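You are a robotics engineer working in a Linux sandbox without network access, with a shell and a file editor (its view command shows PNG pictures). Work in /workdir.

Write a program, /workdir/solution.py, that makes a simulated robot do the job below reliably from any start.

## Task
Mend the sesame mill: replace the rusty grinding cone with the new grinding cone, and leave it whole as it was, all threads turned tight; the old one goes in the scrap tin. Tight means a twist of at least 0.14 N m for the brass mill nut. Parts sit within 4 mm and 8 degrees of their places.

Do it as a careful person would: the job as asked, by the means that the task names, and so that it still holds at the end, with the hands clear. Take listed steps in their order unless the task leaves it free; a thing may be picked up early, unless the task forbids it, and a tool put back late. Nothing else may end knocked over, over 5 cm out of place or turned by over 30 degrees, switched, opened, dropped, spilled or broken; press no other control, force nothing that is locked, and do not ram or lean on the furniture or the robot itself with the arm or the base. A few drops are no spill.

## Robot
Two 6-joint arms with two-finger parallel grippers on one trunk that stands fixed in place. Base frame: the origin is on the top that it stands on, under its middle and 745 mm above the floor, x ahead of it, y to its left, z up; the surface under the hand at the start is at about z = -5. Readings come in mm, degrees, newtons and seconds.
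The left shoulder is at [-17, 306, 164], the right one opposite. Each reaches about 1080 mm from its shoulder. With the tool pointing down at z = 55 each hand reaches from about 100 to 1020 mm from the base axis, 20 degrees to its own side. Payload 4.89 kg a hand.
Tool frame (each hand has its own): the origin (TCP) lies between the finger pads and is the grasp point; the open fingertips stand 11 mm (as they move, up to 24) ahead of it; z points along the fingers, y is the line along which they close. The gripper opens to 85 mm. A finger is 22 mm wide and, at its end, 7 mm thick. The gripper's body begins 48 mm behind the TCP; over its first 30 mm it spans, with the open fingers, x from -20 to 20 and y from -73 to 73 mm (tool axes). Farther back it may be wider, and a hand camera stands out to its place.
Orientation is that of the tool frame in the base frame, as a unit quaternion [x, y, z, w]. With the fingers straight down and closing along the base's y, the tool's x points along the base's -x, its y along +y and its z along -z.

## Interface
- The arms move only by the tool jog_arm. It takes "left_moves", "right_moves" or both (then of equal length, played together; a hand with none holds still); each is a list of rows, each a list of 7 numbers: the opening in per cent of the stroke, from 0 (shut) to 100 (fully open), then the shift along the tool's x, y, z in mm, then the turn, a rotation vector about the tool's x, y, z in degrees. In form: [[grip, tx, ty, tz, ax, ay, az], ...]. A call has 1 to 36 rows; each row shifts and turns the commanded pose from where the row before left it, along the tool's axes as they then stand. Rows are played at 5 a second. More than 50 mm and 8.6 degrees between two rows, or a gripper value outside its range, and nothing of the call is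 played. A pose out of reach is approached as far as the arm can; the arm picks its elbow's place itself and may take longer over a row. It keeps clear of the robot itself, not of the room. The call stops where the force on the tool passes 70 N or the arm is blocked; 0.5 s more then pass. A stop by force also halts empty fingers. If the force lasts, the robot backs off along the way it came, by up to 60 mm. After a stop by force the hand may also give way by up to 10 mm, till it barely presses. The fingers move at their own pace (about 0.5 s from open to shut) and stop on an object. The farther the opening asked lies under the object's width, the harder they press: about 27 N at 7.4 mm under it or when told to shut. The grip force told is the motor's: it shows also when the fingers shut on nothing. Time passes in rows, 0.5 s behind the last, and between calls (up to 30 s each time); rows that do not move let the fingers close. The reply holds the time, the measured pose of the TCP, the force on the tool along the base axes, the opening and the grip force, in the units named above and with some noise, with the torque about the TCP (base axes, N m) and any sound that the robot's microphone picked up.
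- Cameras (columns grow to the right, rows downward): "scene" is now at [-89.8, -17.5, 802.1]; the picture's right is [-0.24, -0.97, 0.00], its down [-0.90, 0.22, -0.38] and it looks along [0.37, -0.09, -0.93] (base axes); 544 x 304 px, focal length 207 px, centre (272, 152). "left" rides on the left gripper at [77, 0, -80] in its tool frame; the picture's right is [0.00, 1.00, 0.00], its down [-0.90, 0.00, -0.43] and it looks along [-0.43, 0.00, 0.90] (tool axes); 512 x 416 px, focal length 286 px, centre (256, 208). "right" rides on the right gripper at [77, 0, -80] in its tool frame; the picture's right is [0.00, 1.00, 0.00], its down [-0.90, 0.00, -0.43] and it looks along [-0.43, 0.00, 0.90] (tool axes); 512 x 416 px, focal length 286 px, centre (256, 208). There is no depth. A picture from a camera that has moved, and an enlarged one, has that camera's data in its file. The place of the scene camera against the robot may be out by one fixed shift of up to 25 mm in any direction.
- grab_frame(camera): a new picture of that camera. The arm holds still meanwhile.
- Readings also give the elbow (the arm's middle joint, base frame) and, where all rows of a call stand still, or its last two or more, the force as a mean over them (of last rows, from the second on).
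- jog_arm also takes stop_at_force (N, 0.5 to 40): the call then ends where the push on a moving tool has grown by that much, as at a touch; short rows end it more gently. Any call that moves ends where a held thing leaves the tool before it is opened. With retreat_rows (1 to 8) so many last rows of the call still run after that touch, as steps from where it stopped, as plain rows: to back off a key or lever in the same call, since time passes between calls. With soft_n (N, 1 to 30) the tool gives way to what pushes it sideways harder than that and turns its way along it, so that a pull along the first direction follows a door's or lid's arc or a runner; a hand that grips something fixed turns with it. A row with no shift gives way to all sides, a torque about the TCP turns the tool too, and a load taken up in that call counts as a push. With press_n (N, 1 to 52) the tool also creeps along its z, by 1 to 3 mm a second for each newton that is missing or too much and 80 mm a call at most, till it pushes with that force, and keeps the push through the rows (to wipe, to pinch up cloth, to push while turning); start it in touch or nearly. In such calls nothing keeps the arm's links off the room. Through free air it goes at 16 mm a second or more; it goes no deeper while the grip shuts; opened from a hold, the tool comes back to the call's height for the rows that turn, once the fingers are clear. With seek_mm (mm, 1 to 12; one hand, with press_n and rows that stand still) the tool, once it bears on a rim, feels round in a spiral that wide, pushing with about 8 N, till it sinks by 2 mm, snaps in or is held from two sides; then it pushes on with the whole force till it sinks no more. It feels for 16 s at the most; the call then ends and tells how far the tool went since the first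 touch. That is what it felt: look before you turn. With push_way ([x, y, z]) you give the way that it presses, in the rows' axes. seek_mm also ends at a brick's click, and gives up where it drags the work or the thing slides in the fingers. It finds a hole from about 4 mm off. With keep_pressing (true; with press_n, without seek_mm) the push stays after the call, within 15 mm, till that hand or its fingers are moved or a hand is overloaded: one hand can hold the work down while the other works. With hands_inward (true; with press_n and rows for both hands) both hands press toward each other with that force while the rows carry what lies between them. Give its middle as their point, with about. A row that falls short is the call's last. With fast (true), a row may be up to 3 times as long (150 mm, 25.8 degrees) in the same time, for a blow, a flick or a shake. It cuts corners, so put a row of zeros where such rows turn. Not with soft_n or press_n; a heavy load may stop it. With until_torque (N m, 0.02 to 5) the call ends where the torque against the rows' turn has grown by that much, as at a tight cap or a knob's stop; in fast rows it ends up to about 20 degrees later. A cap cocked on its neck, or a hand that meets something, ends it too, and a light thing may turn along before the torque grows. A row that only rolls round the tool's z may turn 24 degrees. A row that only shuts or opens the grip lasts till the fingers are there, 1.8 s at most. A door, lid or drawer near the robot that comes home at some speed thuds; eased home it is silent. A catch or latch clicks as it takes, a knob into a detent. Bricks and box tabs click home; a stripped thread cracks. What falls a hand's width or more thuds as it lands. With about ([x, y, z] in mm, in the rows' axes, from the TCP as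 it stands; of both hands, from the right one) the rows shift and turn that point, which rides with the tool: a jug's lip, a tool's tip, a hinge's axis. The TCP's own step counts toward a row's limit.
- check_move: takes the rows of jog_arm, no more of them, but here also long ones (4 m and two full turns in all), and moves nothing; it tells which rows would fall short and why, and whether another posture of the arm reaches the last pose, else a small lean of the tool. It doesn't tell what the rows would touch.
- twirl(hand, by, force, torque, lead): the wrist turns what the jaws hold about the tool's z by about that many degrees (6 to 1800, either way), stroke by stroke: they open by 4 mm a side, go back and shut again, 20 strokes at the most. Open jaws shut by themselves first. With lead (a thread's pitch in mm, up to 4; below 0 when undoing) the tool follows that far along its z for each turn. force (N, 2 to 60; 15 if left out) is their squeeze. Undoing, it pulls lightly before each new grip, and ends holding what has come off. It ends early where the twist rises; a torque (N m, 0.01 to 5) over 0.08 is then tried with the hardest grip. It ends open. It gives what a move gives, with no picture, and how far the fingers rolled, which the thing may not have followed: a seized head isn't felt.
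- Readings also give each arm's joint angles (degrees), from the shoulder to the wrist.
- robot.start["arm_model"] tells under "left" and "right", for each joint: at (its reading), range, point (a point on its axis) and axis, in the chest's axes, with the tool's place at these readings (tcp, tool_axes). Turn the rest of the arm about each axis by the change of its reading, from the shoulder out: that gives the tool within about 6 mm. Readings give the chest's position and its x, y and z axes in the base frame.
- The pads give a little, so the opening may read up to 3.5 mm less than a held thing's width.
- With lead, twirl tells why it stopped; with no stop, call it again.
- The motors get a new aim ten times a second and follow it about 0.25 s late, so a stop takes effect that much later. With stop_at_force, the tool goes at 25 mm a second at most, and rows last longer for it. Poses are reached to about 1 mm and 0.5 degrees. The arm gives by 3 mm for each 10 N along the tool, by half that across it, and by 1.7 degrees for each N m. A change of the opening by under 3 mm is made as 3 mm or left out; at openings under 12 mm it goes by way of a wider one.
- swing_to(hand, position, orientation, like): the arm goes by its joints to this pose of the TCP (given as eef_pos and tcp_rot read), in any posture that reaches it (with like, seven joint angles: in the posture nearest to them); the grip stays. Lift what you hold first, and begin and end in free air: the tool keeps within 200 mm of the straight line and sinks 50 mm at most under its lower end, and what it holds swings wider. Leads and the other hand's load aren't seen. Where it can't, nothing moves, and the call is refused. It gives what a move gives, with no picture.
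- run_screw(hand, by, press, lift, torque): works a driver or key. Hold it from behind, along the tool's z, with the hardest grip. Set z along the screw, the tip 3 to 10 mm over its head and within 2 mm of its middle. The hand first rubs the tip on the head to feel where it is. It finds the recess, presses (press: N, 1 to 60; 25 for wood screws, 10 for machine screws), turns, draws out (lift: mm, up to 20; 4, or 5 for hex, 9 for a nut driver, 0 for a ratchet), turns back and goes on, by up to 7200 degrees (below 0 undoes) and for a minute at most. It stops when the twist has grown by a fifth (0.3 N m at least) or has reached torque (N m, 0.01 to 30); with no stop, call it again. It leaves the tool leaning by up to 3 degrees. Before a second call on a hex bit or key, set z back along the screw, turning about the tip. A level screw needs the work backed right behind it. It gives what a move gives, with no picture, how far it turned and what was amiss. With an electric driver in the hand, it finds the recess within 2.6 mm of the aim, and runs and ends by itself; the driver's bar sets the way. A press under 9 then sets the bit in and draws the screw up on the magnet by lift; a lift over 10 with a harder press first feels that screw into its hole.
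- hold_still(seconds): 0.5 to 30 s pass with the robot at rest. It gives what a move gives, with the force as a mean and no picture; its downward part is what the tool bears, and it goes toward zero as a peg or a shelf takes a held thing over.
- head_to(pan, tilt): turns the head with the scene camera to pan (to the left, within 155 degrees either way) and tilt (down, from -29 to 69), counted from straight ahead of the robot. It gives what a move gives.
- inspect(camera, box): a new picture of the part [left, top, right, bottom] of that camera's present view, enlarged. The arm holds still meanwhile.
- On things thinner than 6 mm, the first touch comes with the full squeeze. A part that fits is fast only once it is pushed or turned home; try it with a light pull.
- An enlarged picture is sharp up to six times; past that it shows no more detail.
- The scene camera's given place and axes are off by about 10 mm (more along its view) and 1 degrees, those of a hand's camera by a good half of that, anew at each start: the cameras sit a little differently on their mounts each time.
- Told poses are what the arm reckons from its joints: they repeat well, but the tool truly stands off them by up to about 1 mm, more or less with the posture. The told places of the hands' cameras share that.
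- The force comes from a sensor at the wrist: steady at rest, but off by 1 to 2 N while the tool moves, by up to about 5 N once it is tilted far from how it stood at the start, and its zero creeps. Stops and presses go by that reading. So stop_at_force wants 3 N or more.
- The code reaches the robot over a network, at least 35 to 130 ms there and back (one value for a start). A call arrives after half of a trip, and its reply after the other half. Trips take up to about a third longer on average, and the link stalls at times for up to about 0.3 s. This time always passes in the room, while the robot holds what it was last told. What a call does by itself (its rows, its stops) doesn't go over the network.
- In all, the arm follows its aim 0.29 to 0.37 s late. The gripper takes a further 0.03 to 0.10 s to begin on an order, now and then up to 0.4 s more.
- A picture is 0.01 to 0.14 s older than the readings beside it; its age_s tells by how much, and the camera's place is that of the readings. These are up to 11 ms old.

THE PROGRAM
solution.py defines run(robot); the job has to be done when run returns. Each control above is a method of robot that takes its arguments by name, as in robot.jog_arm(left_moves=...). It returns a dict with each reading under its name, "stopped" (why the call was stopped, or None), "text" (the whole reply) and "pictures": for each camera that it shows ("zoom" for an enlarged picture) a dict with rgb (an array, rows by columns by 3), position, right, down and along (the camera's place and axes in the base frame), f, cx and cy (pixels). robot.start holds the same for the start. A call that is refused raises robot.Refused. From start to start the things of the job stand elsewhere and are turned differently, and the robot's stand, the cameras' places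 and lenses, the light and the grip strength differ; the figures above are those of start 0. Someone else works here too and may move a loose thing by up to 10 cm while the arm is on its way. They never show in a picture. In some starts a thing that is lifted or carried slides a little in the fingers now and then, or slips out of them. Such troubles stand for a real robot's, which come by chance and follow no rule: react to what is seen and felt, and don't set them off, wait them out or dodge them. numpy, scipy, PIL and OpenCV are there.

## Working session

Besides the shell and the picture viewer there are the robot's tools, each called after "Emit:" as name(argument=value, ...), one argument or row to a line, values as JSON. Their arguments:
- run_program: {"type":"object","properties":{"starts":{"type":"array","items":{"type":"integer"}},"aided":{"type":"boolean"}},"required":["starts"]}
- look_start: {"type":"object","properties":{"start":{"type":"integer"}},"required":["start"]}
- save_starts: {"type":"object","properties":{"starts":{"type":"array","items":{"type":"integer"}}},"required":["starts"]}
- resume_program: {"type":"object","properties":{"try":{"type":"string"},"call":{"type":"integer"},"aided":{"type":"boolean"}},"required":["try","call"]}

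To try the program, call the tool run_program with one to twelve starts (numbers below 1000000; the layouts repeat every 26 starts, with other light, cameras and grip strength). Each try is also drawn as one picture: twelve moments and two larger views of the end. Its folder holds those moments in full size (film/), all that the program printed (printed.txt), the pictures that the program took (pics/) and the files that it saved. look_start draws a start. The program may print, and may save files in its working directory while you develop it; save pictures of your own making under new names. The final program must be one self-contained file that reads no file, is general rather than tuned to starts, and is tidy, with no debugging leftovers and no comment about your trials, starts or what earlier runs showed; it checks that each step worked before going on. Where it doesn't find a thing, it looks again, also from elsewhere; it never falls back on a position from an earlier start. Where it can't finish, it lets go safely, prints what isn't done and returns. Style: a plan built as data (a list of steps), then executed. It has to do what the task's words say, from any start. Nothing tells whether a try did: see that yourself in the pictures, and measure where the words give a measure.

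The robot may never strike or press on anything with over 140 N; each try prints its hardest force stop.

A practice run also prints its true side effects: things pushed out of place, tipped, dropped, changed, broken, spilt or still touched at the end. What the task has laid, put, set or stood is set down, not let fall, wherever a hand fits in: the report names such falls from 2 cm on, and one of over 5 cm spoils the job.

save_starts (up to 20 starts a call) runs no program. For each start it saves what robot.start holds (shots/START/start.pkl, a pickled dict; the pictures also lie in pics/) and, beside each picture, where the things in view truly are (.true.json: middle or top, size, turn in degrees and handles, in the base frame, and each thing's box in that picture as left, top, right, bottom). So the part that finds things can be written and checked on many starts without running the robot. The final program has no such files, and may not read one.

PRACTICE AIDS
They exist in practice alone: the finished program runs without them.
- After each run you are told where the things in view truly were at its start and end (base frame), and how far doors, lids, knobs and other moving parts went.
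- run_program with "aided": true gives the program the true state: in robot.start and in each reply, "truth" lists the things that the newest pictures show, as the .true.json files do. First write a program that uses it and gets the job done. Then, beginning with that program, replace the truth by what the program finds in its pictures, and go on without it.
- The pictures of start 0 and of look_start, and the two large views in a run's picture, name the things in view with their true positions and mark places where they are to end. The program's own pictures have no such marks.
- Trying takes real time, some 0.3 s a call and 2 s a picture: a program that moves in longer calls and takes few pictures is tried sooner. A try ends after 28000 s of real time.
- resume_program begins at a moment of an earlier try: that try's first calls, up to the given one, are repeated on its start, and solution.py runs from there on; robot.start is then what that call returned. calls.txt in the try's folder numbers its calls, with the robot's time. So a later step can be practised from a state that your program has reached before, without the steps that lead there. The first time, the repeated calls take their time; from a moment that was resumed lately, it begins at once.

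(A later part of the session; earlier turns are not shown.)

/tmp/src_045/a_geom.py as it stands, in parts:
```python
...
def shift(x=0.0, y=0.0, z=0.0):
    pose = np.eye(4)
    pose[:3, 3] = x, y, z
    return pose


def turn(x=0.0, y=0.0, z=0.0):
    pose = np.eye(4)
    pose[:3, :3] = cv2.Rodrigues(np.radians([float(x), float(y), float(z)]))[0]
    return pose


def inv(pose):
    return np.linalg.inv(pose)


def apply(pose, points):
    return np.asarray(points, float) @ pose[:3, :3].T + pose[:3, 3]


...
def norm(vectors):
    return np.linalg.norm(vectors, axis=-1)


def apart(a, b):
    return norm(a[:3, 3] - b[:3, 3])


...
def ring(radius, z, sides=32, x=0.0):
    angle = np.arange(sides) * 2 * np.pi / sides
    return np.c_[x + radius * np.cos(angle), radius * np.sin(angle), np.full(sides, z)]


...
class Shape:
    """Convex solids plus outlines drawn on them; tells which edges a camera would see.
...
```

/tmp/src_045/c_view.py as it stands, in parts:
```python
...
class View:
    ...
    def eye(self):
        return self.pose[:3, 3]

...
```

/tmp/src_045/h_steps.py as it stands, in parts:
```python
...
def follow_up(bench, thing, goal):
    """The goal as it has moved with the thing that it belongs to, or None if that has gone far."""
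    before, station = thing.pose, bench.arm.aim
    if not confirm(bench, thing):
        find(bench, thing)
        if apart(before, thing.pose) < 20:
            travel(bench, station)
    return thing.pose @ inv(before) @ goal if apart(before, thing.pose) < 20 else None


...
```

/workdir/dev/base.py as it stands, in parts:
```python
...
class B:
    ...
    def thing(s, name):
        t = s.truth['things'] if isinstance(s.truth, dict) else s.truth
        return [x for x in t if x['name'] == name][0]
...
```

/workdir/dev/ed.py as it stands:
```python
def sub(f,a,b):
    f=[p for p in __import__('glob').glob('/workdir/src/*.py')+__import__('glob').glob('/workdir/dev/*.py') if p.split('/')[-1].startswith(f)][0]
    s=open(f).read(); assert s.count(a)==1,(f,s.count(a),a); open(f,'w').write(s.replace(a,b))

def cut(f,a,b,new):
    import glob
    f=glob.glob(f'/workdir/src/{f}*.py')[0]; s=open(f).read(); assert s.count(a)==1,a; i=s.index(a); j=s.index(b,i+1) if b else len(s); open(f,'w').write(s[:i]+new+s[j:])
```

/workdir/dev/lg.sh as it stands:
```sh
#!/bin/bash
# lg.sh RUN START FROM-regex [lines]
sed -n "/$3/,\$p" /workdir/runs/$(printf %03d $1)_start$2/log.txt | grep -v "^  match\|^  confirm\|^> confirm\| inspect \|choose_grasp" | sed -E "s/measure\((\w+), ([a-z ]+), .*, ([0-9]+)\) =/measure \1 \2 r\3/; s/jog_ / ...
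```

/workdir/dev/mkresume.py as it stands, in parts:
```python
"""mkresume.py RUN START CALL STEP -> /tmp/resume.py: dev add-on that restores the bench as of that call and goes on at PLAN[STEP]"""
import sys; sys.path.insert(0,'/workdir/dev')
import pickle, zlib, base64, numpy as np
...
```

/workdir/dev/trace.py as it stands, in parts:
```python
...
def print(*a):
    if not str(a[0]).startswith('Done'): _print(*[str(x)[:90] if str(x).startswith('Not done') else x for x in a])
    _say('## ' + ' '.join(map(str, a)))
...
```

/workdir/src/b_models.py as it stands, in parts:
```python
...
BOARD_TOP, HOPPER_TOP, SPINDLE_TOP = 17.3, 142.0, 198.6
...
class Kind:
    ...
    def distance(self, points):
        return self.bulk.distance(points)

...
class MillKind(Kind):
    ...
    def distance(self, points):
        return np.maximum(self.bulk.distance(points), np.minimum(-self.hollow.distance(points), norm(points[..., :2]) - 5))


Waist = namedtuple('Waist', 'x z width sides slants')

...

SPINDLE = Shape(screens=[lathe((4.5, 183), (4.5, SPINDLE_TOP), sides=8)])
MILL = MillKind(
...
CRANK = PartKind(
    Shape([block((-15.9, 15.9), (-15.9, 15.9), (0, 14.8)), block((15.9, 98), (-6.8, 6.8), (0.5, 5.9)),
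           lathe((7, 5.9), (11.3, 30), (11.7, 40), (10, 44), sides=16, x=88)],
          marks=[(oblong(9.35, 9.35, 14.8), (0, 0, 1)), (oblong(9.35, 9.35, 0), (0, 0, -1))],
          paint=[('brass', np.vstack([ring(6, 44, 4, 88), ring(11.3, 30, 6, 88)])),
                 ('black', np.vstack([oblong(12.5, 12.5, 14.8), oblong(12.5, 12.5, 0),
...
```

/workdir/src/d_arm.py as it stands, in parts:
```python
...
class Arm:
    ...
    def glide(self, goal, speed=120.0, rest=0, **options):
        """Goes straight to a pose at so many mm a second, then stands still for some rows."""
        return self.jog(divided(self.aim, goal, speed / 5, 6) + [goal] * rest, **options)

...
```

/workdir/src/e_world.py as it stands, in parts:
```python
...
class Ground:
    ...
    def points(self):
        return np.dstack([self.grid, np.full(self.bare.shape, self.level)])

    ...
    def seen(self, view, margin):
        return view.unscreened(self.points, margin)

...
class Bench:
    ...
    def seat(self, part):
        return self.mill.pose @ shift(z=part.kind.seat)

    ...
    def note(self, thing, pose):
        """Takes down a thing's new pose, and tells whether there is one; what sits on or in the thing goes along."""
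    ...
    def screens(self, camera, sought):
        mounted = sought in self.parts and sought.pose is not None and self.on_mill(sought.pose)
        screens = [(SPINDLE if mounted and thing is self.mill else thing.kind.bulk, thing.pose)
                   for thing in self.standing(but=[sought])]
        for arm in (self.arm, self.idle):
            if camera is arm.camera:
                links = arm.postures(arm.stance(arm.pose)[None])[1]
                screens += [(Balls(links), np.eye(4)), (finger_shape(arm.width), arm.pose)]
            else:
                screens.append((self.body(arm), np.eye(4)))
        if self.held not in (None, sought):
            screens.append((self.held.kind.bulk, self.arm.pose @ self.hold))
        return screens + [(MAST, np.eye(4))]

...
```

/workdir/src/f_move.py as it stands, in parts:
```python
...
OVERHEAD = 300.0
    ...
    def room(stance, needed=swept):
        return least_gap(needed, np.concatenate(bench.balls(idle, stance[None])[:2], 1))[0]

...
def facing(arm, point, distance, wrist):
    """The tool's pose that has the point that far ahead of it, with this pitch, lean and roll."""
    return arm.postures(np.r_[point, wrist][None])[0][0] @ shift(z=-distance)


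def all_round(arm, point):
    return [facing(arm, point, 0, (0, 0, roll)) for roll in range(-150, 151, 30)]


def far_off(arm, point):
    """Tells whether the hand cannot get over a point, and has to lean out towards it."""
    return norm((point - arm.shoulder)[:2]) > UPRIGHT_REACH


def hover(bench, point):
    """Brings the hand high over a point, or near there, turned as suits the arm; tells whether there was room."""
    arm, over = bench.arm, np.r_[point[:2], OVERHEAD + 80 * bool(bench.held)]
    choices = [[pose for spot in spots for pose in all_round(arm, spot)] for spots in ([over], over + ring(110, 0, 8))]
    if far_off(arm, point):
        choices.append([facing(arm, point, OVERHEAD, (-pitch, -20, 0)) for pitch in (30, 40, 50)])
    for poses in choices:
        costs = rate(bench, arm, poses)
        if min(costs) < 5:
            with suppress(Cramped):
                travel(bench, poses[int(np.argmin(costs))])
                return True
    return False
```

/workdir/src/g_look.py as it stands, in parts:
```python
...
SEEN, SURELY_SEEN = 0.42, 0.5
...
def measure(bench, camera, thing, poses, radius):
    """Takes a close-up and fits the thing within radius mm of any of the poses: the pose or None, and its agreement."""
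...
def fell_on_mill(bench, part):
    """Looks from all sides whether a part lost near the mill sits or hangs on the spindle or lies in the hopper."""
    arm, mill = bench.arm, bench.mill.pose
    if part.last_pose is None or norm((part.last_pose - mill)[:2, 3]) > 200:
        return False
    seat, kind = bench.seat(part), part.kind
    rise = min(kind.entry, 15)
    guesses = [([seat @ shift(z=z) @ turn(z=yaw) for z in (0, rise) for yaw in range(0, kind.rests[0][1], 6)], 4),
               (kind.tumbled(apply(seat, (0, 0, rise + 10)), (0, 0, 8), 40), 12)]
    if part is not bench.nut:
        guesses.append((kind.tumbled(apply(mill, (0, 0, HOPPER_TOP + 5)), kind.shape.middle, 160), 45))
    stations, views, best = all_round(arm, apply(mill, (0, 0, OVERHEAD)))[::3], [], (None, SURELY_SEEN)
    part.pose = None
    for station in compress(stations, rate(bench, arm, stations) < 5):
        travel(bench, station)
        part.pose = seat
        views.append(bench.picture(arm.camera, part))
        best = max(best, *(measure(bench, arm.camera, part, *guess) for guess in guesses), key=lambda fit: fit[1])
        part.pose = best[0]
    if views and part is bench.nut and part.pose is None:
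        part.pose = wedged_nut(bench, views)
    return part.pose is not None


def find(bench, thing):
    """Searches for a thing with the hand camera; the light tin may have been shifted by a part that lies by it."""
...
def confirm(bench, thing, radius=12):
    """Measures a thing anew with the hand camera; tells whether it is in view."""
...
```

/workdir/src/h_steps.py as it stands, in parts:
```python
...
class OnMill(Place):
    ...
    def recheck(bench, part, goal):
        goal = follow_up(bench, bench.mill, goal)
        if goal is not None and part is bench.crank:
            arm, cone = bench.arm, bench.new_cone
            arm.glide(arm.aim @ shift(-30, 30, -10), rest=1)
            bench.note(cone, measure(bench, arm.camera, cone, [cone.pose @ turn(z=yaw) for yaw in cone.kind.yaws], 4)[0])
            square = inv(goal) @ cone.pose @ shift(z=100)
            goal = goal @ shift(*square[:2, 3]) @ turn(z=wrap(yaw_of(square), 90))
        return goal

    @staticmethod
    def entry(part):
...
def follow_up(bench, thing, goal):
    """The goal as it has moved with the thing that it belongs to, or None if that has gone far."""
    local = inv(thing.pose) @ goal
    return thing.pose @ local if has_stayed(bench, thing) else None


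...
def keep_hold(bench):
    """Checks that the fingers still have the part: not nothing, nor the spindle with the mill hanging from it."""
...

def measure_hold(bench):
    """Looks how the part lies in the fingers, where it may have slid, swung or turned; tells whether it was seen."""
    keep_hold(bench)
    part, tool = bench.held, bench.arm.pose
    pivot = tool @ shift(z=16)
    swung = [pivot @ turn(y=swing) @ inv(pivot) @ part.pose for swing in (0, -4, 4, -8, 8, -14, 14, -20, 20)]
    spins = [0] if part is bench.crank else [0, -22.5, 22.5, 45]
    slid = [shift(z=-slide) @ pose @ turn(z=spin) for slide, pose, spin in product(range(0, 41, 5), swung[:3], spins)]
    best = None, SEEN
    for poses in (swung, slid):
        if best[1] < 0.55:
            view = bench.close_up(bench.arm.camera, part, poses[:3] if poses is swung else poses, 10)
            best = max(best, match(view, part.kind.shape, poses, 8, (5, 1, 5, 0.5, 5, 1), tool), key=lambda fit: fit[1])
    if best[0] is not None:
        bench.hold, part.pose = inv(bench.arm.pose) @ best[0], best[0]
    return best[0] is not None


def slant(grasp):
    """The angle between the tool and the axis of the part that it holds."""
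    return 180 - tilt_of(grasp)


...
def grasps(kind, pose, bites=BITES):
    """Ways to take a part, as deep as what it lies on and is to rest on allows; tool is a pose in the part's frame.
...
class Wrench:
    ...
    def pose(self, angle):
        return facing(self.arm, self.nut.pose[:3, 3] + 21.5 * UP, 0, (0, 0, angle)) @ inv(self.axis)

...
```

View /tmp/m.png

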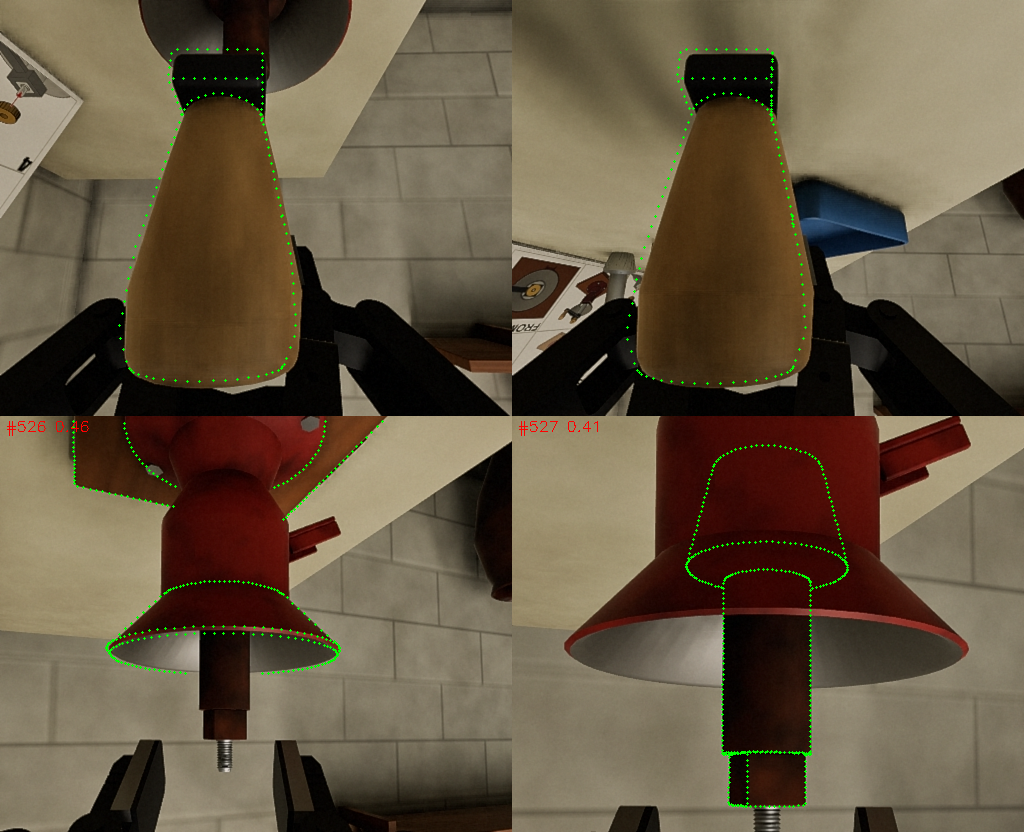

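```bash
cd /workdir && sed -n 40,288p src/c_view.py
```

```text
        self.rgb, self.told = np.asarray(picture['rgb']), told_pose(picture)
        self.f, self.centre = picture['f'], np.array([picture['cx'], picture['cy']]) - 0.5
        self.camera, self.screens = camera, list(screens)
        self.smooth = cv2.GaussianBlur(self.rgb.astype(np.float32), (0, 0), 1.0)
        level = cv2.GaussianBlur(self.smooth.mean(2), (0, 0), 8)[..., None] + 40
        self.slopes = [cv2.Sobel(self.smooth, -1, 1 - k, k) / (8 * level) for k in (0, 1)]
        self.hues = name_colours(self.smooth)
        self._maps = {}

    @property
    def pose(self):
        return self.told @ self.camera.error

    @property
    def eye(self):
        return self.pose[:3, 3]

    def pixels(self, points, pose=None):
        local = apply(inv(self.pose if pose is None else pose), points)
        return local[..., :2] / np.maximum(local[..., 2:], 1.0) * self.f + self.centre

    def scale(self, point):
        return self.f / max(apply(inv(self.pose), point)[2], 1.0)

    def on_plane(self, pixels, z):
        flat = (np.asarray(pixels, float) - self.centre) / self.f
        rays = np.concatenate([flat, np.ones_like(flat[..., :1])], -1) @ self.pose[:3, :3].T
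        return self.eye + rays * (z - self.eye[2]) / np.minimum(rays[..., 2:], -1e-3)

    def shows(self, pixels, border=3):
        return ((pixels >= border) & (pixels < np.array(self.rgb.shape[1::-1]) - border)).all(-1)

    def unscreened(self, points, margin=1.0):
        free = self.shows(self.pixels(points))
        for shape, pose in self.screens:
            free[free] = ~shape.hides(apply(inv(pose), points[free]), apply(inv(pose), self.eye), margin)
        return free

    def outline(self, shape, pose, camera_pose=None):
        """Visible edge points of a shape: in its own frame, in pixels, and their normals in the picture."""
        camera_pose = self.pose if camera_pose is None else camera_pose
        points, tangents = shape.edges_seen(apply(inv(pose), camera_pose[:3, 3]))
        free = self.unscreened(apply(pose, points))
        points, tangents = points[free], tangents[free]
        pixels = self.pixels(apply(pose, points), camera_pose)
        along = self.pixels(apply(pose, points + 0.1 * tangents), camera_pose) - pixels
        normals = along[:, ::-1] * (1, -1) / (norm(along)[:, None] + 1e-9)
        inside = self.shows(pixels)
        return points[inside], pixels[inside], normals[inside]

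    def edge_strength(self, pixels, normals):
        slope_x, slope_y = (sample(slope, pixels) for slope in self.slopes)
        return across(slope_x, slope_y, normals[..., :1], normals[..., 1:])

    def maps(self, shrink):
        """At a reduced size: how edge-like the picture is in eight directions, and how like each named colour."""
        if shrink not in self._maps:
            maps = {name: likeness[::shrink, ::shrink] for name, likeness in self.hues.items()}
            for way in range(8):
                angle = way * np.pi / 8
                strength = clarity(across(*self.slopes, float(np.cos(angle)), float(np.sin(angle))))
                strength = cv2.dilate(strength, np.ones((shrink | 1, shrink | 1), np.uint8))
                maps[way] = cv2.GaussianBlur(strength, (0, 0), 0.6 * shrink)[::shrink, ::shrink]
            self._maps[shrink] = maps
        return self._maps[shrink]

    def painted(self, shape, pose):
        """The pixels at which each of a shape's colours should show."""
        for name, points in shape.paint:
            points = apply(pose, points[~shape.hides(points, apply(inv(pose), self.eye), -0.6)])
            points = points[self.unscreened(points)]
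            if len(points):
                yield name, self.pixels(points)


def ramp(values, zero, one):
    return np.clip((values - zero) / (one - zero), 0, 1)


def name_colours(rgb):
    red, green, blue = np.moveaxis(np.log(rgb + 8), -1, 0)
    warm, yellow, light = red - green, green - blue, rgb.max(-1)
    pale = (abs(warm) < 0.1) & (light > 110) & (yellow > 0.03) & (yellow < 0.35)
    beige = float(np.percentile(yellow[pale], 70)) if pale.sum() > 500 else 0.15
    neutral = ramp(abs(warm), 0.22, 0.12)
    return {
        'table': neutral * ramp(abs(yellow - beige), 0.16, 0.09) * ramp(light, 70, 100),
        'steel': neutral * ramp(beige - yellow, 0.02, 0.08) * ramp(yellow, -0.25, -0.15) * ramp(light, 50, 90),
        'paper': neutral * ramp(light, 80, 130),
        'black': ramp(abs(warm), 0.4, 0.25) * ramp(light, 150, 90) * ramp(yellow, -0.35, -0.22),
        'brass': ramp(yellow - beige, 0.03, 0.3) * ramp(warm - 0.6 * yellow, 0.15, 0.0),
        'brown': ramp(warm, 0.12, 0.3) * ramp(warm - 0.5 * yellow, -0.05, 0.1),
        'blue': ramp(yellow, -0.16, -0.26) * ramp(warm, -0.15, -0.3),
    }


def sample(image, pixels):
    if not pixels.size:
        return np.zeros(pixels.shape[:2] + image.shape[2:], np.float32)
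    return cv2.remap(image, pixels.astype(np.float32), None, cv2.INTER_LINEAR, borderMode=cv2.BORDER_REPLICATE)


def across(slope_x, slope_y, normal_x, normal_y):
    over, along = slope_x * normal_x + slope_y * normal_y, slope_y * normal_x - slope_x * normal_y
    return np.maximum(np.sqrt(np.einsum('...k,...k', over, over)) - np.sqrt(np.einsum('...k,...k', along, along)), 0)


def clarity(strength):
    return strength ** 2 / (strength ** 2 + 0.03 ** 2)


def nearest_edges(view, pixels, normals, reach):
    """For each outline point, the best edge within reach pixels along its normal, and how clear it is."""
    steps = np.arange(-np.ceil(reach) - 1, np.ceil(reach) + 2)
    strength = view.edge_strength(pixels[:, None] + steps[:, None] * normals[:, None], normals[:, None])
    before, here, after = strength[:, :-2], strength[:, 1:-1], strength[:, 2:]
    merit = ((here >= before) & (here > after)) * clarity(here) * np.exp(-0.8 * (steps[1:-1] / reach) ** 2)
    best = np.arange(len(pixels)), merit.argmax(1)
    fraction = (before - after)[best] / (2 * (before - 2 * here + after)[best] - 1e-9)
    offsets = steps[1:-1][best[1]] + np.clip(fraction, -0.5, 0.5)
    return pixels + offsets[:, None] * normals, (merit[best] > 0) * clarity(here[best])


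def fit_edges(layout, spread, reaches):
    """Finds the parameters, zero give or take spread, that lay the model edges on the pictures' edges.

    layout(parameters) lists (view, camera pose, shape, shape pose); reaches are search widths in mm.
    """
    spread = np.asarray(spread, float)
    found = np.zeros(len(spread))
    for reach in reaches:
        matches = []
        for view, camera_pose, shape, pose in layout(found):
            points, pixels, normals = view.outline(shape, pose, camera_pose)
            width = max(reach * view.scale(apply(pose, shape.middle)), 1.5)
            matches.append((points, normals / (0.3 * width), *nearest_edges(view, pixels, normals, width)))

        def misses(parameters):
            return np.concatenate([((view.pixels(apply(pose, points), camera_pose) - targets) * normals).sum(1)
                                   for (view, camera_pose, _, pose), (points, normals, targets, _)
                                   in zip(layout(parameters), matches)])

        clear = np.concatenate([match[3] for match in matches])
        miss = misses(found)
        slope = np.array([(misses(found + 0.01 * unit) - miss) / 0.01 for unit in np.eye(len(found))]).T
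        step = np.zeros(len(found))
        for _ in range(6):
            weighted = slope.T * clear / (1 + (miss + slope @ step) ** 2) ** 1.5
            step = -np.linalg.solve(weighted @ slope + np.diag(spread ** -2), weighted @ miss + found / spread ** 2)
        found += step
    return found


def exposure(view, shape, pose):
    """1 where enough of a shape is in view to judge it, falling to 0 where it is nearly hidden."""
    points, _ = shape.edges_seen(apply(inv(pose), view.eye))
    return float(ramp(view.unscreened(apply(pose, points)).sum() / (len(points) + 1), 0.15, 0.55))


def agreement(view, shape, pose):
    """How well the picture bears out a shape's visible edges and colours, from 0 to 1."""
    _, pixels, normals = view.outline(shape, pose)
    if len(pixels) < 12:
        return 0.0
    scale = view.scale(apply(pose, shape.middle))
    width = max(0.3 * scale, 1.0)
    targets, clear = nearest_edges(view, pixels, normals, width)
    overlap = ramp(cdist(pixels, pixels), 1.5 * scale, 0).sum(1)
    edges = np.average(clear * np.exp(-0.5 * (norm(targets - pixels) / width) ** 2), weights=1 / overlap)
    colours = [sample(view.hues[name], spots[None]).mean() for name, spots in view.painted(shape, pose)]
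    tinted = ramp(np.mean(colours or [0.4]), shape.tint - 0.35, shape.tint)
    return float(edges * (0.4 + 0.6 * tinted)) * exposure(view, shape, pose)


def nudged(pose, parameters, pivot, axes):
    """The pose shifted along and turned about the given axes, through a point in its own frame."""
    frame = shift(*apply(pose, pivot))
    frame[:3, :3] = axes[:3, :3]
    return frame @ shift(*parameters[:3]) @ turn(*parameters[3:6]) @ inv(frame) @ pose


def refine(view, shape, pose, spread, axes, reaches):
    found = fit_edges(lambda p: [(view, view.pose, shape, nudged(pose, p, shape.middle, axes))], spread, reaches)
    pose = nudged(pose, found, shape.middle, axes)
    return pose, agreement(view, shape, pose)


def search(view, shape, poses, radius, grain=1.0):
    """Slides each pose level by up to radius mm to where its edges and colours match best; best first."""
    shrink = max(1, round(grain * view.scale(apply(poses[0], shape.middle))))
    spans = [int(np.clip(radius * view.scale(apply(pose, shape.middle)) / shrink, 1, 150)) for pose in poses]
    rim = max(spans)
    maps = {key: np.pad(layer, rim + 1) for key, layer in view.maps(shrink).items()}

    def slide(keys, pixels, span):
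        cells = np.rint(pixels / shrink).astype(int) + rim + 1
        return sum(maps[key][v - span:v + span + 1, u - span:u + span + 1] for key, (u, v) in zip(keys, cells)) / len(cells)

    results = []
    for pose, span in zip(poses, spans):
        _, pixels, normals = view.outline(shape, pose)
        if len(pixels) < 12:
            continue
        stride = len(pixels) // 120 + 1
        ways = np.rint(np.arctan2(normals[::stride, 1], normals[::stride, 0]) * 8 / np.pi).astype(int) % 8
        score = slide(ways, pixels[::stride], span) * exposure(view, shape, pose)
        colours = [slide([name] * len(spots), spots, span) for name, spots in view.painted(shape, pose)]
        score *= 0.25 + 0.75 * np.mean(colours or [0.3], axis=0)
        row, column = np.unravel_index(score.argmax(), score.shape)
        middle = apply(pose, shape.middle)
        moved = view.on_plane(view.pixels(middle) + (np.array([column, row]) - span) * shrink, middle[2])
        results.append((shift(*(moved - middle)) @ pose, float(score.max())))
    return sorted(results, key=lambda result: -result[1])


def match(view, shape, poses, radius, spread, axes=np.eye(4)):
    """The best fitting pose near any of the given ones, with its agreement: a coarse search, then fine ones."""
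    grain = float(np.clip(min(radius / 10, 2 * shape.grain), 0.8, max(3.0, shape.grain)))
    rough = [pose for pose, _ in search(view, shape, poses, radius, grain)[:3]]
    if not rough:
        return poses[0], 0.0
    fits = [refine(view, shape, pose, spread, axes, np.geomspace(2.5 * grain, 0.4, 7)) for pose in rough]
    for fine, reach in ((0.6, 1.5), (0.6, 1.5), (0.3, 0.6)):
        yaws = np.linspace(-1, 1, 15 // len(rough)) * spread[5] / len(rough) if fine > 0.5 else [0]
        near = [nudged(pose, (0, 0, 0, 0, 0, yaw), shape.middle, axes) for pose in rough for yaw in yaws]
        fits += [refine(view, shape, pose, spread, axes, np.geomspace(reach, 0.4, 5))
                 for pose, _ in search(view, shape, near, 3 + grain, fine)[:2]]
        best = max(fits, key=lambda fit: fit[1])
        rough = best[:1]
    return best


def sightings(view, kind, table, likelihood):
    """Rough poses, with scores, in which a kind of thing may rest on the table, at patches of its first colour."""
    shape = kind.shape
    colour, points = shape.paint[0]
    extent = np.ptp(points, axis=0).max()
    width = extent * view.scale(view.on_plane(view.camera.size / 2, table))
    blob = (cv2.GaussianBlur(view.hues[colour], (0, 0), max(1.0, 0.25 * width))
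            - cv2.GaussianBlur(view.hues[colour], (0, 0), max(3.0, 0.7 * width)))
    rows, columns = np.nonzero((blob == ndimage.maximum_filter(blob, int(width) | 5)) & (blob > 0.04))
    spots = view.on_plane(np.c_[columns, rows], table + points[:, 2].min())
    weights = view.unscreened(spots, -10) * likelihood(spots) * blob[rows, columns]
    found = []
    for spot in spots[np.argsort(-weights)[:min(8, np.count_nonzero(weights))]]:
        poses = kind.resting(view.eye, spot, table, 12, points.mean(0))
        rough = search(view, shape, poses, 20 + 0.5 * extent, shape.grain)[:3]
        found += search(view, shape, [pose for pose, _ in rough], shape.grain, shape.grain)[:1] if rough else []
    return [(pose, score * float(likelihood(apply(pose, shape.middle)))) for pose, score in found]
```

```bash
cd /workdir && cat > /tmp/e.py <<'EOF'
import sys; sys.path.insert(0,'/workdir/dev')
from ed import *
sub('b_', "Waist = namedtuple(", '''class Funnel(Shape):
    """Screens, and also the hopper's wall, which hides what is in it unless one looks in over the rim."""

    def hides(self, points, eye, margin=-0.2):
        depth = HOPPER_TOP - points[:, 2:]
        at_rim = points + (eye - points) * depth / np.maximum(eye[2] - points[:, 2:], 1.0)
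        sunk = (depth[:, 0] > 0) & (norm(points[:, :2]) < 55) & (norm(at_rim[:, :2]) > 55)
        return sunk | super().hides(points, eye, margin)


Waist = namedtuple(''')
sub('b_', "SPINDLE = Shape(screens=", "HOPPER_AND_SPINDLE = Funnel(screens=")
sub('e_', "(SPINDLE if mounted", "(HOPPER_AND_SPINDLE if mounted")
cut('f_', "def hover(bench, point):", "    for poses in choices:", '''def reaching_out(arm, point):
    """Poses that lean towards a far point, aimed to either side of it so that a held part leaves it in view."""
    return [facing(arm, point, OVERHEAD, (pitch, 0, 0)) @ shift(y=side) for pitch in (-30, -42) for side in (-120, 120)]


def hover(bench, point):
    """Brings the hand high over a point, or near there, turned as suits the arm; tells whether there was room."""
    arm, over = bench.arm, np.r_[point[:2], OVERHEAD + 80 * bool(bench.held)]
    choices = [[pose for spot in spots for pose in all_round(arm, spot)] for spots in ([over], over + ring(110, 0, 8))]
    if far_off(arm, point):
        choices.append(reaching_out(arm, point))
''')
sub('g_', """    stations, views, best = all_round(arm, apply(mill, (0, 0, OVERHEAD)))[::3], [], (None, SURELY_SEEN)
""", """    stations, views, best = all_round(arm, apply(mill, (0, 0, OVERHEAD)))[::3], [], (None, SURELY_SEEN)
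    if far_off(arm, seat[:3, 3]):
        stations = reaching_out(arm, seat[:3, 3])
""")
sub('g_', """    if not confirm(bench, thing):
        find(bench, thing)
        if apart(before""", """    if far_off(bench.arm, thing.middle) or not confirm(bench, thing):
        find(bench, thing)
        if apart(before""")
cut('h_', "        goal = follow_up(bench, bench.mill, goal)\n", "            square = inv(goal)", """        arm, cone = bench.arm, bench.new_cone
        goal = goal if blinded(bench) else follow_up(bench, bench.mill, goal)
        if goal is not None and part is bench.crank:
            if not blinded(bench):
                arm.glide(arm.aim @ shift(-30, 30, -10), rest=1)
                poses = [cone.pose @ turn(z=yaw) for yaw in cone.kind.yaws]
                bench.note(cone, measure(bench, arm.camera, cone, poses, 4)[0])
""")
sub('h_', '''def measure_hold(bench):
    """Looks how the part lies in the fingers, where it may have slid, swung or turned; tells whether it was seen."""
    keep_hold(bench)
''', '''def blinded(bench):
    """Tells whether the held part stands too close before the hand camera for anything to be measured."""
    return bench.held.distance(bench.arm.camera.pose[:3, 3]) < 30


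def measure_hold(bench):
    """Looks how the part lies in the fingers, where it may have slid, swung or turned; tells whether that is known."""
    keep_hold(bench)
    if blinded(bench):
        return True
''')
EOF
python /tmp/e.py && grep -n "Done: lift off" -B3 runs/055_start26/log.txt | cut -c1-80; python dev/mkresume.py 55 26 524 5 && echo "ATTEMPTS = 3" >> /tmp/resume.py && python build.py /tmp/resume.py; python - <<'EOF'
import sys; sys.path.insert(0,'/workdir/src')
from h_steps import *
for g in grasps(CRANK, np.eye(4)):
    d=CRANK.distance(apply(g.tool,(77,0,-80)))
    if d<45: print(round(slant(g.tool)), g.width, round(d,1))
EOF
```

```text
911-  match(., [(109.02 1035.23 16.07 y0.0 t90.0) ..96], 12, [10 ..6]) = [(138.1
912-  measure(left, crank, [(149.97 1040.30 -0.86 y-89.9 t0.6) ..289], 12) = [(1
913-  confirm(crank) = True
914:## Done: lift off the crank and lay it aside.
2212 lines
15 32 41.9
30 32 15.6
45 32 18.0
15 32 41.9
15 32 41.9
30 32 15.6
45 32 16.7
```

Emit:
resume_program(
  try="055_start26",
  call=524,
  aided=true,
)

```text
start 26: the program ran to its end; ended at 1179 s after 217 calls; force stops 0; side effects: none; picture: runs/056_start26/film.png
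truly, at the start (base frame, mm): sesame mill middle [168.0, 1456.0, 98.0], turned -91.0 degrees; new grinding cone middle [389.0, 1381.0, 48.0], turned 110.0 degrees; mill crank middle [167.0, 1413.0, 186.0], turned -91.0 degrees; scrap tin top [117.0, 1172.0, 2.0], turned -127.0 degrees; seeder cover middle [308.0, 85.0, 11.0], turned -90.0 degrees; bean seeder leaflet middle [561.0, -172.0, 131.0], turned -90.0 degrees; seeder drum middle [272.0, -170.0, 26.0], turned -90.0 degrees; shed crock middle [598.0, 828.0, 74.0], turned -90.0 degrees
truly, at the end (base frame, mm): sesame mill middle [168.0, 1456.0, 98.0], turned -92.0 degrees; new grinding cone middle [168.0, 1455.0, 131.0], turned -179.0 degrees; mill crank middle [105.0, 924.0, 20.0], turned -90.0 degrees; rusty grinding cone middle [129.0, 1179.0, 52.0], turned -125.0 degrees; scrap tin top [117.0, 1172.0, 2.0], turned -127.0 degrees; scrap tin middle [117.0, 1172.0, 13.0], turned -127.0 degrees; seeder cover middle [308.0, 85.0, 11.0], turned -90.0 degrees; bean seeder leaflet middle [561.0, -172.0, 131.0], turned -90.0 degrees; seeder drum middle [272.0, -170.0, 26.0], turned -90.0 degrees
Setback: the crank would not go on the mill.
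Setback: the crank would not go on the mill.
Setback: the crank would not go on the mill.
Not done: fit the crank; set the nut on the spindle; turn the nut tight; see that the rust
calls 217 cpu 76
```

```bash
cd /workdir && dev/lg.sh 56 26 "> put(new" 400 125 | grep -v "r35 \[None\|grab_fr\|spot(" | head -95
```

```text
> put(new cone,on the mill)
 TRUE new grinding cone ([389.0,1381.0,92.0],110.0,0)
 measure_hold() = True hold [62.23  0.52 49.82] rv [-49.47  -0.25]
> travel((163.69 1445.74 321.74 y-112.4 t120.3)
 #51 t909.7 l13 g0  [163.6,1445.4,321.6] F[1.5,0.2,-2.5] M[0.06,0.1,0.14] w23.9 f39.7 r-16.5  
 TRUE new grinding cone ([169.0,1457.0,292.0],91.0,0)
 TRUE new grinding cone ([169.0,1457.0,293.0],91.0,0)
 measure_hold() = False hold [62.23  0.52 49.82] rv [-49.47  -0.25]
 measure_hold() = False hold [62.23  0.52 49.82] rv [-49.47  -0.25]
> travel((256.84 1193.53 123.14 y-81.3 t120.3)
 #56 t918.5 l18 g0  [257.4,1193.8,122.4] F[0.8,0.2,-2.5] M[0.06,0.05,0.12] w23.9 f40.1 r9.3  
 TRUE new grinding cone ([256.0,1206.0,93.0],122.0,0)
 TRUE new grinding cone ([256.0,1206.0,94.0],122.0,0)
 measure_hold() = True hold [61.87  0.68 49.47] rv [-49.43  -0.13]
 #60 t921.5 l1 g0  [257.4,1193.8,122.7] F[1.0,0.2,-2.4] M[0.05,0.06,0.15] w23.9 f40.1 r9.3  
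 #61 t923.9 l2 g0 {S} [257.2,1194.5,82.0] F[0.7,0.3,-2.6] M[0.06,0.05,0.12] w23.9 f39.6 r8.9  
 TRUE new grinding cone ([255.0,1206.0,53.0],122.0,0)
 #62 t924.8 l1 g0  [257.3,1194.4,82.0] F[0.7,0.3,-2.5] M[0.05,0.05,0.12] w23.9 f39.6 r8.9  
 #63 t926.1 l3 g0  [257.3,1194.4,82.0] F[0.8,0.2,-2.5] M[0.06,0.06,0.14] w23.9 f39.4 r8.9  
 #64 t927.6 l4 g0 {S} [256.8,1193.7,77.4] F[0.6,0.3,-0.6] M[0.07,0.03,0.11] w23.9 f40.4 r8.9  
 TRUE new grinding cone ([255.0,1206.0,48.0],122.0,0)
 #65 t928.9 l3 g0  [256.8,1193.6,77.4] F[0.5,0.8,0.1] M[0.1,0.02,0.12] w23.9 f39.8 r8.9  
 lower((257.13 1193.80 77.67 y-81.5 t120.4),0.00) = True
> let_go()
 #66 t930.2 l2 g47  [256.8,1193.5,76.4] F[1.0,0.1,-0.6] M[0.09,0.06,0.16] w39.6 f0.0 r8.9  
 #67 t931.7 l4 g47  [266.2,1125.6,117.0] F[1.3,0.7,-1.0] M[0.09,0.12,0.18] w39.6 f0.1 r10.1  
 measure left new cone r12 [(254.94 1204.13 -0.72 y30.5 t0.0),0.50]
> take(new cone,on the mill)
> reach_for(new cone,on the mill)
> travel((203.82 1136.39 120.28 y-127.0 t120.0)
 #69 t943.5 l32 g36  [203.7,1136.7,119.8] F[1.2,0.5,-0.7] M[0.06,0.05,0.05] w31.6 f0.0 r-30.1  
 measure left new cone r12 [(253.75 1205.32 -0.72 y32.4 t0.0),0.55]
> travel((205.00 1135.84 120.28 y-125.1 t120.0)
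 #71 t949.1 l2 g36  [204.9,1136.0,120.7] F[1.4,0.6,-0.6] M[0.03,0.06,0.06] w31.6 f0.3 r-27.9  
 #72 t953.0 l4 g36 {S} [244.8,1192.4,80.2] F[1.6,-0.2,-0.1] M[0.02,0.11,0.15] w31.6 f0.0 r-24.0  
 reach_for(new cone,on the mill) = [(-14.40 -5.97 81.00 y-157.5 t120.0) ..4]
 #73 t954.3 l2 g0  [244.8,1192.3,80.2] F[1.6,-0.3,-0.4] M[0.06,0.08,0.13] w23.9 f40.0 r-24.0  
 #74 t955.8 l4 g0  [245.1,1192.5,125.2] F[1.6,-0.4,-2.4] M[0.07,0.1,0.12] w23.9 f39.8 r-24.1  
 TRUE new grinding cone ([255.0,1206.0,93.0],122.0,0)
> put(new cone,on the mill)
 measure_hold() = False hold [62.23  0.   54.06] rv [-49.62  -0.11]
> travel((312.80 1219.44 125.20 y-97.3 t120.0)
 #77 t962.4 l17 g0  [312.8,1219.5,124.8] F[0.6,-0.1,-2.2] M[0.05,0.04,0.09] w23.9 f39.8 r0.7  
 TRUE new grinding cone ([315.0,1236.0,93.0],150.0,0)
 measure_hold() = True hold [62.61  0.51 54.48] rv [-49.55   0.06]
 #80 t964.0 l1 g0  [313.5,1219.4,125.7] F[1.2,0.1,-2.2] M[0.02,0.08,0.14] w23.9 f39.8 r0.0  
 TRUE new grinding cone ([316.0,1236.0,94.0],149.0,0)
 #81 t966.4 l2 g0 {S} [313.6,1219.9,85.0] F[1.1,0.0,-2.2] M[0.03,0.08,0.14] w23.9 f39.6 r0.0  
 TRUE new grinding cone ([316.0,1236.0,53.0],149.0,0)
 #82 t967.3 l1 g0  [313.6,1219.9,85.1] F[1.0,0.1,-2.1] M[0.01,0.06,0.13] w23.9 f40.2 r0.0  
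 #83 t968.6 l3 g0  [313.6,1219.9,85.1] F[0.9,0.1,-2.3] M[0.05,0.06,0.12] w23.9 f40.0 r0.0  
 #84 t970.1 l4 g0 {S} [313.5,1219.4,80.0] F[1.3,0.5,-0.3] M[0.13,0.05,0.15] w23.9 f39.8 r0.1  
 TRUE new grinding cone ([316.0,1236.0,48.0],149.0,0)
 #85 t971.4 l3 g0  [313.5,1219.3,80.0] F[1.2,0.9,0.7] M[0.15,0.05,0.15] w23.9 f40.0 r0.1  
 lower((313.34 1219.41 80.78 y-98.3 t120.1),0.00) = True
> let_go()
 #86 t972.7 l2 g47  [313.2,1219.4,79.0] F[1.2,0.1,-0.5] M[0.07,0.06,0.15] w39.6 f0.1 r0.1  
 #87 t974.2 l4 g47  [303.3,1150.8,119.6] F[1.3,0.4,-0.5] M[0.05,0.1,0.14] w39.6 f0.1 r0.1  
 measure left new cone r12 [(315.49 1235.07 -0.72 y3.8 t0.0),0.57]
> take(new cone,on the mill)
> reach_for(new cone,on the mill)
> travel((353.13 1159.00 120.28 y-63.7 t120.0)
 #89 t981.9 l13 g36  [353.4,1159.4,120.0] F[0.4,0.4,-0.6] M[0.06,0.02,0.11] w31.6 f0.2 r30.7  
 measure left new cone r12 [(317.03 1234.08 -0.72 y60.5 t0.0),0.51]
> travel((306.71 1149.84 120.28 y-97.0 t120.0)
 #91 t989.3 l12 g36  [306.1,1150.5,120.5] F[1.2,0.0,-0.4] M[0.08,0.08,0.15] w31.6 f0.0 r1.3  
 #92 t993.2 l4 g36 {S} [315.1,1218.8,80.1] F[1.2,0.0,-0.6] M[0.09,0.05,0.14] w31.6 f0.2 r1.3  
 reach_for(new cone,on the mill) = [(-14.40 -5.97 81.00 y-157.5 t120.0) ..4]
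 #93 t994.5 l2 g0  [315.2,1218.8,80.3] F[1.4,0.2,0.3] M[0.1,0.13,0.16] w23.9 f40.0 r1.2  
 TRUE new grinding cone ([318.0,1236.0,48.0],149.0,0)
 #94 t996.1 l4 g0  [315.2,1218.7,124.3] F[1.0,0.2,-2.7] M[0.08,0.06,0.1] w23.9 f39.7 r1.3  
 TRUE new grinding cone ([318.0,1236.0,92.0],149.0,0)
> put(new cone,on the mill)
 measure_hold() = True hold [62.19  0.33 55.39] rv [-49.43   0.19]
> travel((174.58 1441.53 324.53 y-68.8 t120.4)
 #96 t999.6 l10 g0  [174.3,1441.1,324.6] F[1.2,0.2,-2.8] M[0.07,0.08,0.18] w23.9 f40.4 r13.5  
 TRUE new grinding cone ([168.0,1458.0,292.0],178.0,0)
 TRUE new grinding cone ([168.0,1457.0,293.0],178.0,0)
 TRUE new grinding cone ([168.0,1458.0,292.0],178.0,0)
 measure_hold() = True hold [62.27 -0.11 55.31] rv [-49.46   0.41]
> find(mill)
> travel((293.03 1258.86 222.22 y-88.6 t138.0)
 #99 t1004.2 l10 g0  [293.2,1259.7,222.3] F[0.7,0.2,-1.9] M[-0.01,0.07,0.08] w23.9 f39.4 r7.5  
 TRUE new grinding cone ([293.0,1266.0,186.0],159.0,18)
 TRUE new grinding cone ([293.0,1267.0,186.0],159.0,18)
 measure left mill r35 [(168.04 1456.03 -0.72 y89.0 t0.0),0.69]
> travel((174.37 1441.21 324.58 y-68.8 t120.4)
 #102 t1008.8 l10 g0  [174.4,1441.1,325.3] F[0.6,-0.2,-2.9] M[0.14,0.04,0.09] w23.9 f39.6 r13.2  
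 TRUE new grinding cone ([168.0,1458.0,293.0],178.0,0)
 #103 t1009.7 l1 g0  [174.6,1441.1,324.3] F[1.0,0.3,-3.1] M[0.11,0.08,0.16] w23.9 f40.1 r14.7  
 TRUE new grinding cone ([168.0,1457.0,292.0],180.0,0)
 #104 t1012.1 l2 g0 {S} [175.3,1441.3,283.2] F[0.8,0.2,-2.6] M[0.07,0.06,0.15] w23.9 f40.0 r14.7  
 TRUE new grinding cone ([168.0,1457.0,251.0],180.0,0)
 #105 t1013.0 l1 g0  [175.3,1441.3,283.4] F[1.1,0.2,-2.8] M[0.1,0.09,0.19] w23.9 f40.1 r14.7  
 #106 t1013.9 l1 g0  [175.3,1441.3,283.4] F[1.0,0.2,-2.7] M[0.07,0.07,0.16] w23.9 f39.9 r14.7  
```

```bash
cd /workdir && dev/lg.sh 56 26 "#106 " 400 125 | grep -v "r35 \[None\|grab_fr\|spot(" | awk '/lower\(/{f=1} f' | head -60; python dev/rp.py raw 56 26 49 52 75 78 68 88 2>&1 | tail -1
```

```text
 lower((174.97 1441.26 163.95 y-67.2 t120.3),115.60) = True
 measure_hold() = True hold [63.32 -0.4  53.57] rv [-50.03   0.5 ]
 #129 t1044.5 l11 g0  [174.0,1441.5,324.3] F[0.6,0.2,-2.8] M[0.09,0.05,0.1] w23.9 f39.8 r14.4  
 TRUE new grinding cone ([167.0,1458.0,292.0],-180.0,1)
 TRUE new grinding cone ([167.0,1458.0,292.0],-180.0,0)
 measure_hold() = True hold [63.08 -0.02 54.07] rv [-49.99   0.5 ]
> travel((175.17 1441.31 324.33 y-67.5 t119.3)
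 #132 t1047.5 l2 g0  [175.0,1441.5,324.7] F[0.3,0.2,-3.0] M[0.12,0.04,0.06] w23.9 f39.9 r14.5  
 TRUE new grinding cone ([168.0,1458.0,293.0],-180.0,0)
 measure_hold() = True hold [63.11  0.13 53.95] rv [-50.02   0.44]
> find(mill)
> travel((293.04 1258.37 222.22 y-88.6 t138.0)
 #135 t1052.2 l10 g0  [292.8,1259.4,221.7] F[1.3,0.0,-1.6] M[-0.01,0.14,0.13] w23.9 f39.9 r7.6  
 TRUE new grinding cone ([293.0,1266.0,186.0],159.0,19)
 measure left mill r35 [(168.01 1455.88 -0.72 y89.1 t0.0),0.69]
> travel((175.13 1441.36 324.43 y-67.4 t119.3)
 #138 t1056.7 l10 g0  [175.0,1441.4,324.5] F[0.4,0.1,-2.4] M[0.04,0.02,0.08] w23.9 f39.8 r14.2  
 TRUE new grinding cone ([168.0,1458.0,293.0],-180.0,0)
 #139 t1057.6 l1 g0  [174.8,1441.5,324.1] F[0.0,-0.4,-2.6] M[0.09,0.01,0.01] w23.9 f40.0 r14.2  
 #140 t1060.0 l2 g0 {S} [174.8,1441.6,283.8] F[1.1,0.1,-2.2] M[0.03,0.05,0.18] w23.9 f39.4 r14.2  
 TRUE new grinding cone ([168.0,1458.0,252.0],-180.0,0)
 #141 t1060.9 l1 g0  [175.8,1441.2,283.2] F[0.7,0.3,-2.3] M[0.02,0.02,0.14] w23.9 f39.8 r14.3  
 TRUE new grinding cone ([169.0,1458.0,251.0],-180.0,0)
 #142 t1061.8 l1 g0  [175.3,1440.9,282.7] F[0.7,0.8,-3.0] M[0.05,0.06,0.16] w23.9 f39.9 r14.3  
 TRUE new grinding cone ([168.0,1457.0,251.0],-180.0,0)
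 #143 t1062.7 l1 g0  [174.8,1440.9,283.4] F[0.8,0.5,-2.4] M[0.03,0.04,0.14] w23.9 f39.9 r14.3  
 TRUE new grinding cone ([168.0,1457.0,252.0],-180.0,0)
 #144 t1063.6 l1 g0  [174.9,1440.9,283.4] F[0.8,0.5,-2.5] M[0.03,0.05,0.15] w23.9 f39.6 r14.3  
 #145 t1064.5 l1 g0  [174.8,1440.9,283.4] F[0.6,0.7,-2.4] M[0.01,0.02,0.13] w23.9 f40.4 r14.3  
 #146 t1065.4 l1 g0  [176.0,1441.4,283.6] F[0.7,0.6,-2.7] M[0.03,0.04,0.14] w23.9 f39.4 r14.3  
 TRUE new grinding cone ([169.0,1458.0,252.0],-180.0,0)
 #147 t1066.8 l3 g0  [176.0,1441.4,283.9] F[1.0,0.6,-2.7] M[0.03,0.07,0.18] w23.9 f39.9 r14.3  
 #148 t1068.7 l6 g0 {S} [175.6,1441.2,274.6] F[0.8,0.0,-2.5] M[0.07,0.05,0.15] w23.9 f39.8 r14.3  
 TRUE new grinding cone ([169.0,1458.0,243.0],-180.0,0)
 #149 t1070.0 l3 g0  [175.7,1441.2,274.8] F[0.8,-0.2,-2.3] M[0.07,0.05,0.13] w23.9 f40.0 r14.3  
 #150 t1071.7 l5 g0 {S} [175.6,1441.0,253.4] F[1.6,0.4,-2.7] M[0.08,0.11,0.24] w23.9 f39.8 r14.4  
 TRUE new grinding cone ([169.0,1457.0,222.0],-179.0,1)
 #151 t1073.0 l3 g0  [175.5,1441.0,253.8] F[1.7,0.0,-2.7] M[0.08,0.12,0.25] w23.9 f39.8 r14.3  
 TRUE new grinding cone ([168.0,1457.0,222.0],-179.0,1)
 #152 t1074.7 l5 g0 {S} [175.3,1441.2,231.8] F[0.7,-0.3,-2.2] M[0.04,0.05,0.12] w23.9 f39.6 r14.3  
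 TRUE new grinding cone ([168.0,1457.0,200.0],-179.0,1)
 #153 t1076.0 l3 g0  [175.3,1441.2,231.8] F[0.8,-0.1,-2.2] M[0.02,0.06,0.16] w23.9 f39.4 r14.3  
 #154 t1077.8 l5 g0 {S} [175.5,1440.9,210.2] F[0.8,-0.3,-2.0] M[-0.03,0.01,0.15] w23.9 f40.1 r14.4  
 TRUE new grinding cone ([168.0,1457.0,178.0],-179.0,1)
 #155 t1079.1 l3 g0  [175.5,1440.9,210.4] F[1.0,-0.1,-2.3] M[-0.04,0.01,0.19] w23.9 f39.5 r14.4  
 TRUE new grinding cone ([168.0,1457.0,179.0],-179.0,1)
 #156 t1081.2 l5 g0 {S} [175.3,1440.4,189.3] F[1.3,-1.2,-2.7] M[0.07,0.07,0.16] w23.9 f40.3 r14.3 STOP stopped in row 5 (left
 TRUE new grinding cone ([168.0,1456.0,158.0],-179.0,1)
 #157 t1082.5 l3 g0  [175.4,1440.4,189.5] F[1.9,-5.9,-3.0] M[-0.01,0.03,0.17] w23.9 f39.5 r14.4  
 #158 t1083.4 l1 g0 {S} [175.4,1440.4,189.5] F[1.9,-6.0,-2.2] M[0.04,0.05,0.16] w23.9 f40.3 r14.4  
 #159 t1084.7 l3 g0  [175.4,1440.4,189.5] F[1.9,-6.2,-2.1] M[0.04,0.05,0.17] w23.9 f39.6 r14.4  
 #160 t1086.5 l5 g0 {S} [175.4,1440.0,165.8] F[0.9,-1.1,-2.1] M[0.1,0.05,0.14] w23.9 f39.7 r14.3  
 TRUE new grinding cone ([168.0,1456.0,134.0],-179.0,1)
 #161 t1087.8 l3 g0  [175.3,1440.0,165.7] F[0.6,-0.6,-3.0] M[0.13,0.06,0.13] w23.9 f40.3 r14.4  
 #162 t1089.1 l3 g0 {S} [175.3,1440.1,163.2] F[0.3,-0.1,-0.2] M[0.12,0.06,0.1] w23.9 f40.0 r14.3  
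 TRUE new grinding cone ([168.0,1456.0,132.0],-179.0,1)
 #163 t1090.4 l3 g0  [175.4,1440.1,163.2] F[0.2,-0.1,0.7] M[0.18,0.07,0.1] w23.9 f39.4 r14.3  
 lower((175.24 1441.24 163.69 y-67.2 t119.2),115.60) = True
> let_go()
 #164 t1091.8 l2 g47  [175.4,1440.0,162.1] F[1.0,0.3,-1.0] M[0.11,0.09,0.17] w39.6 f0.0 r14.3  
```

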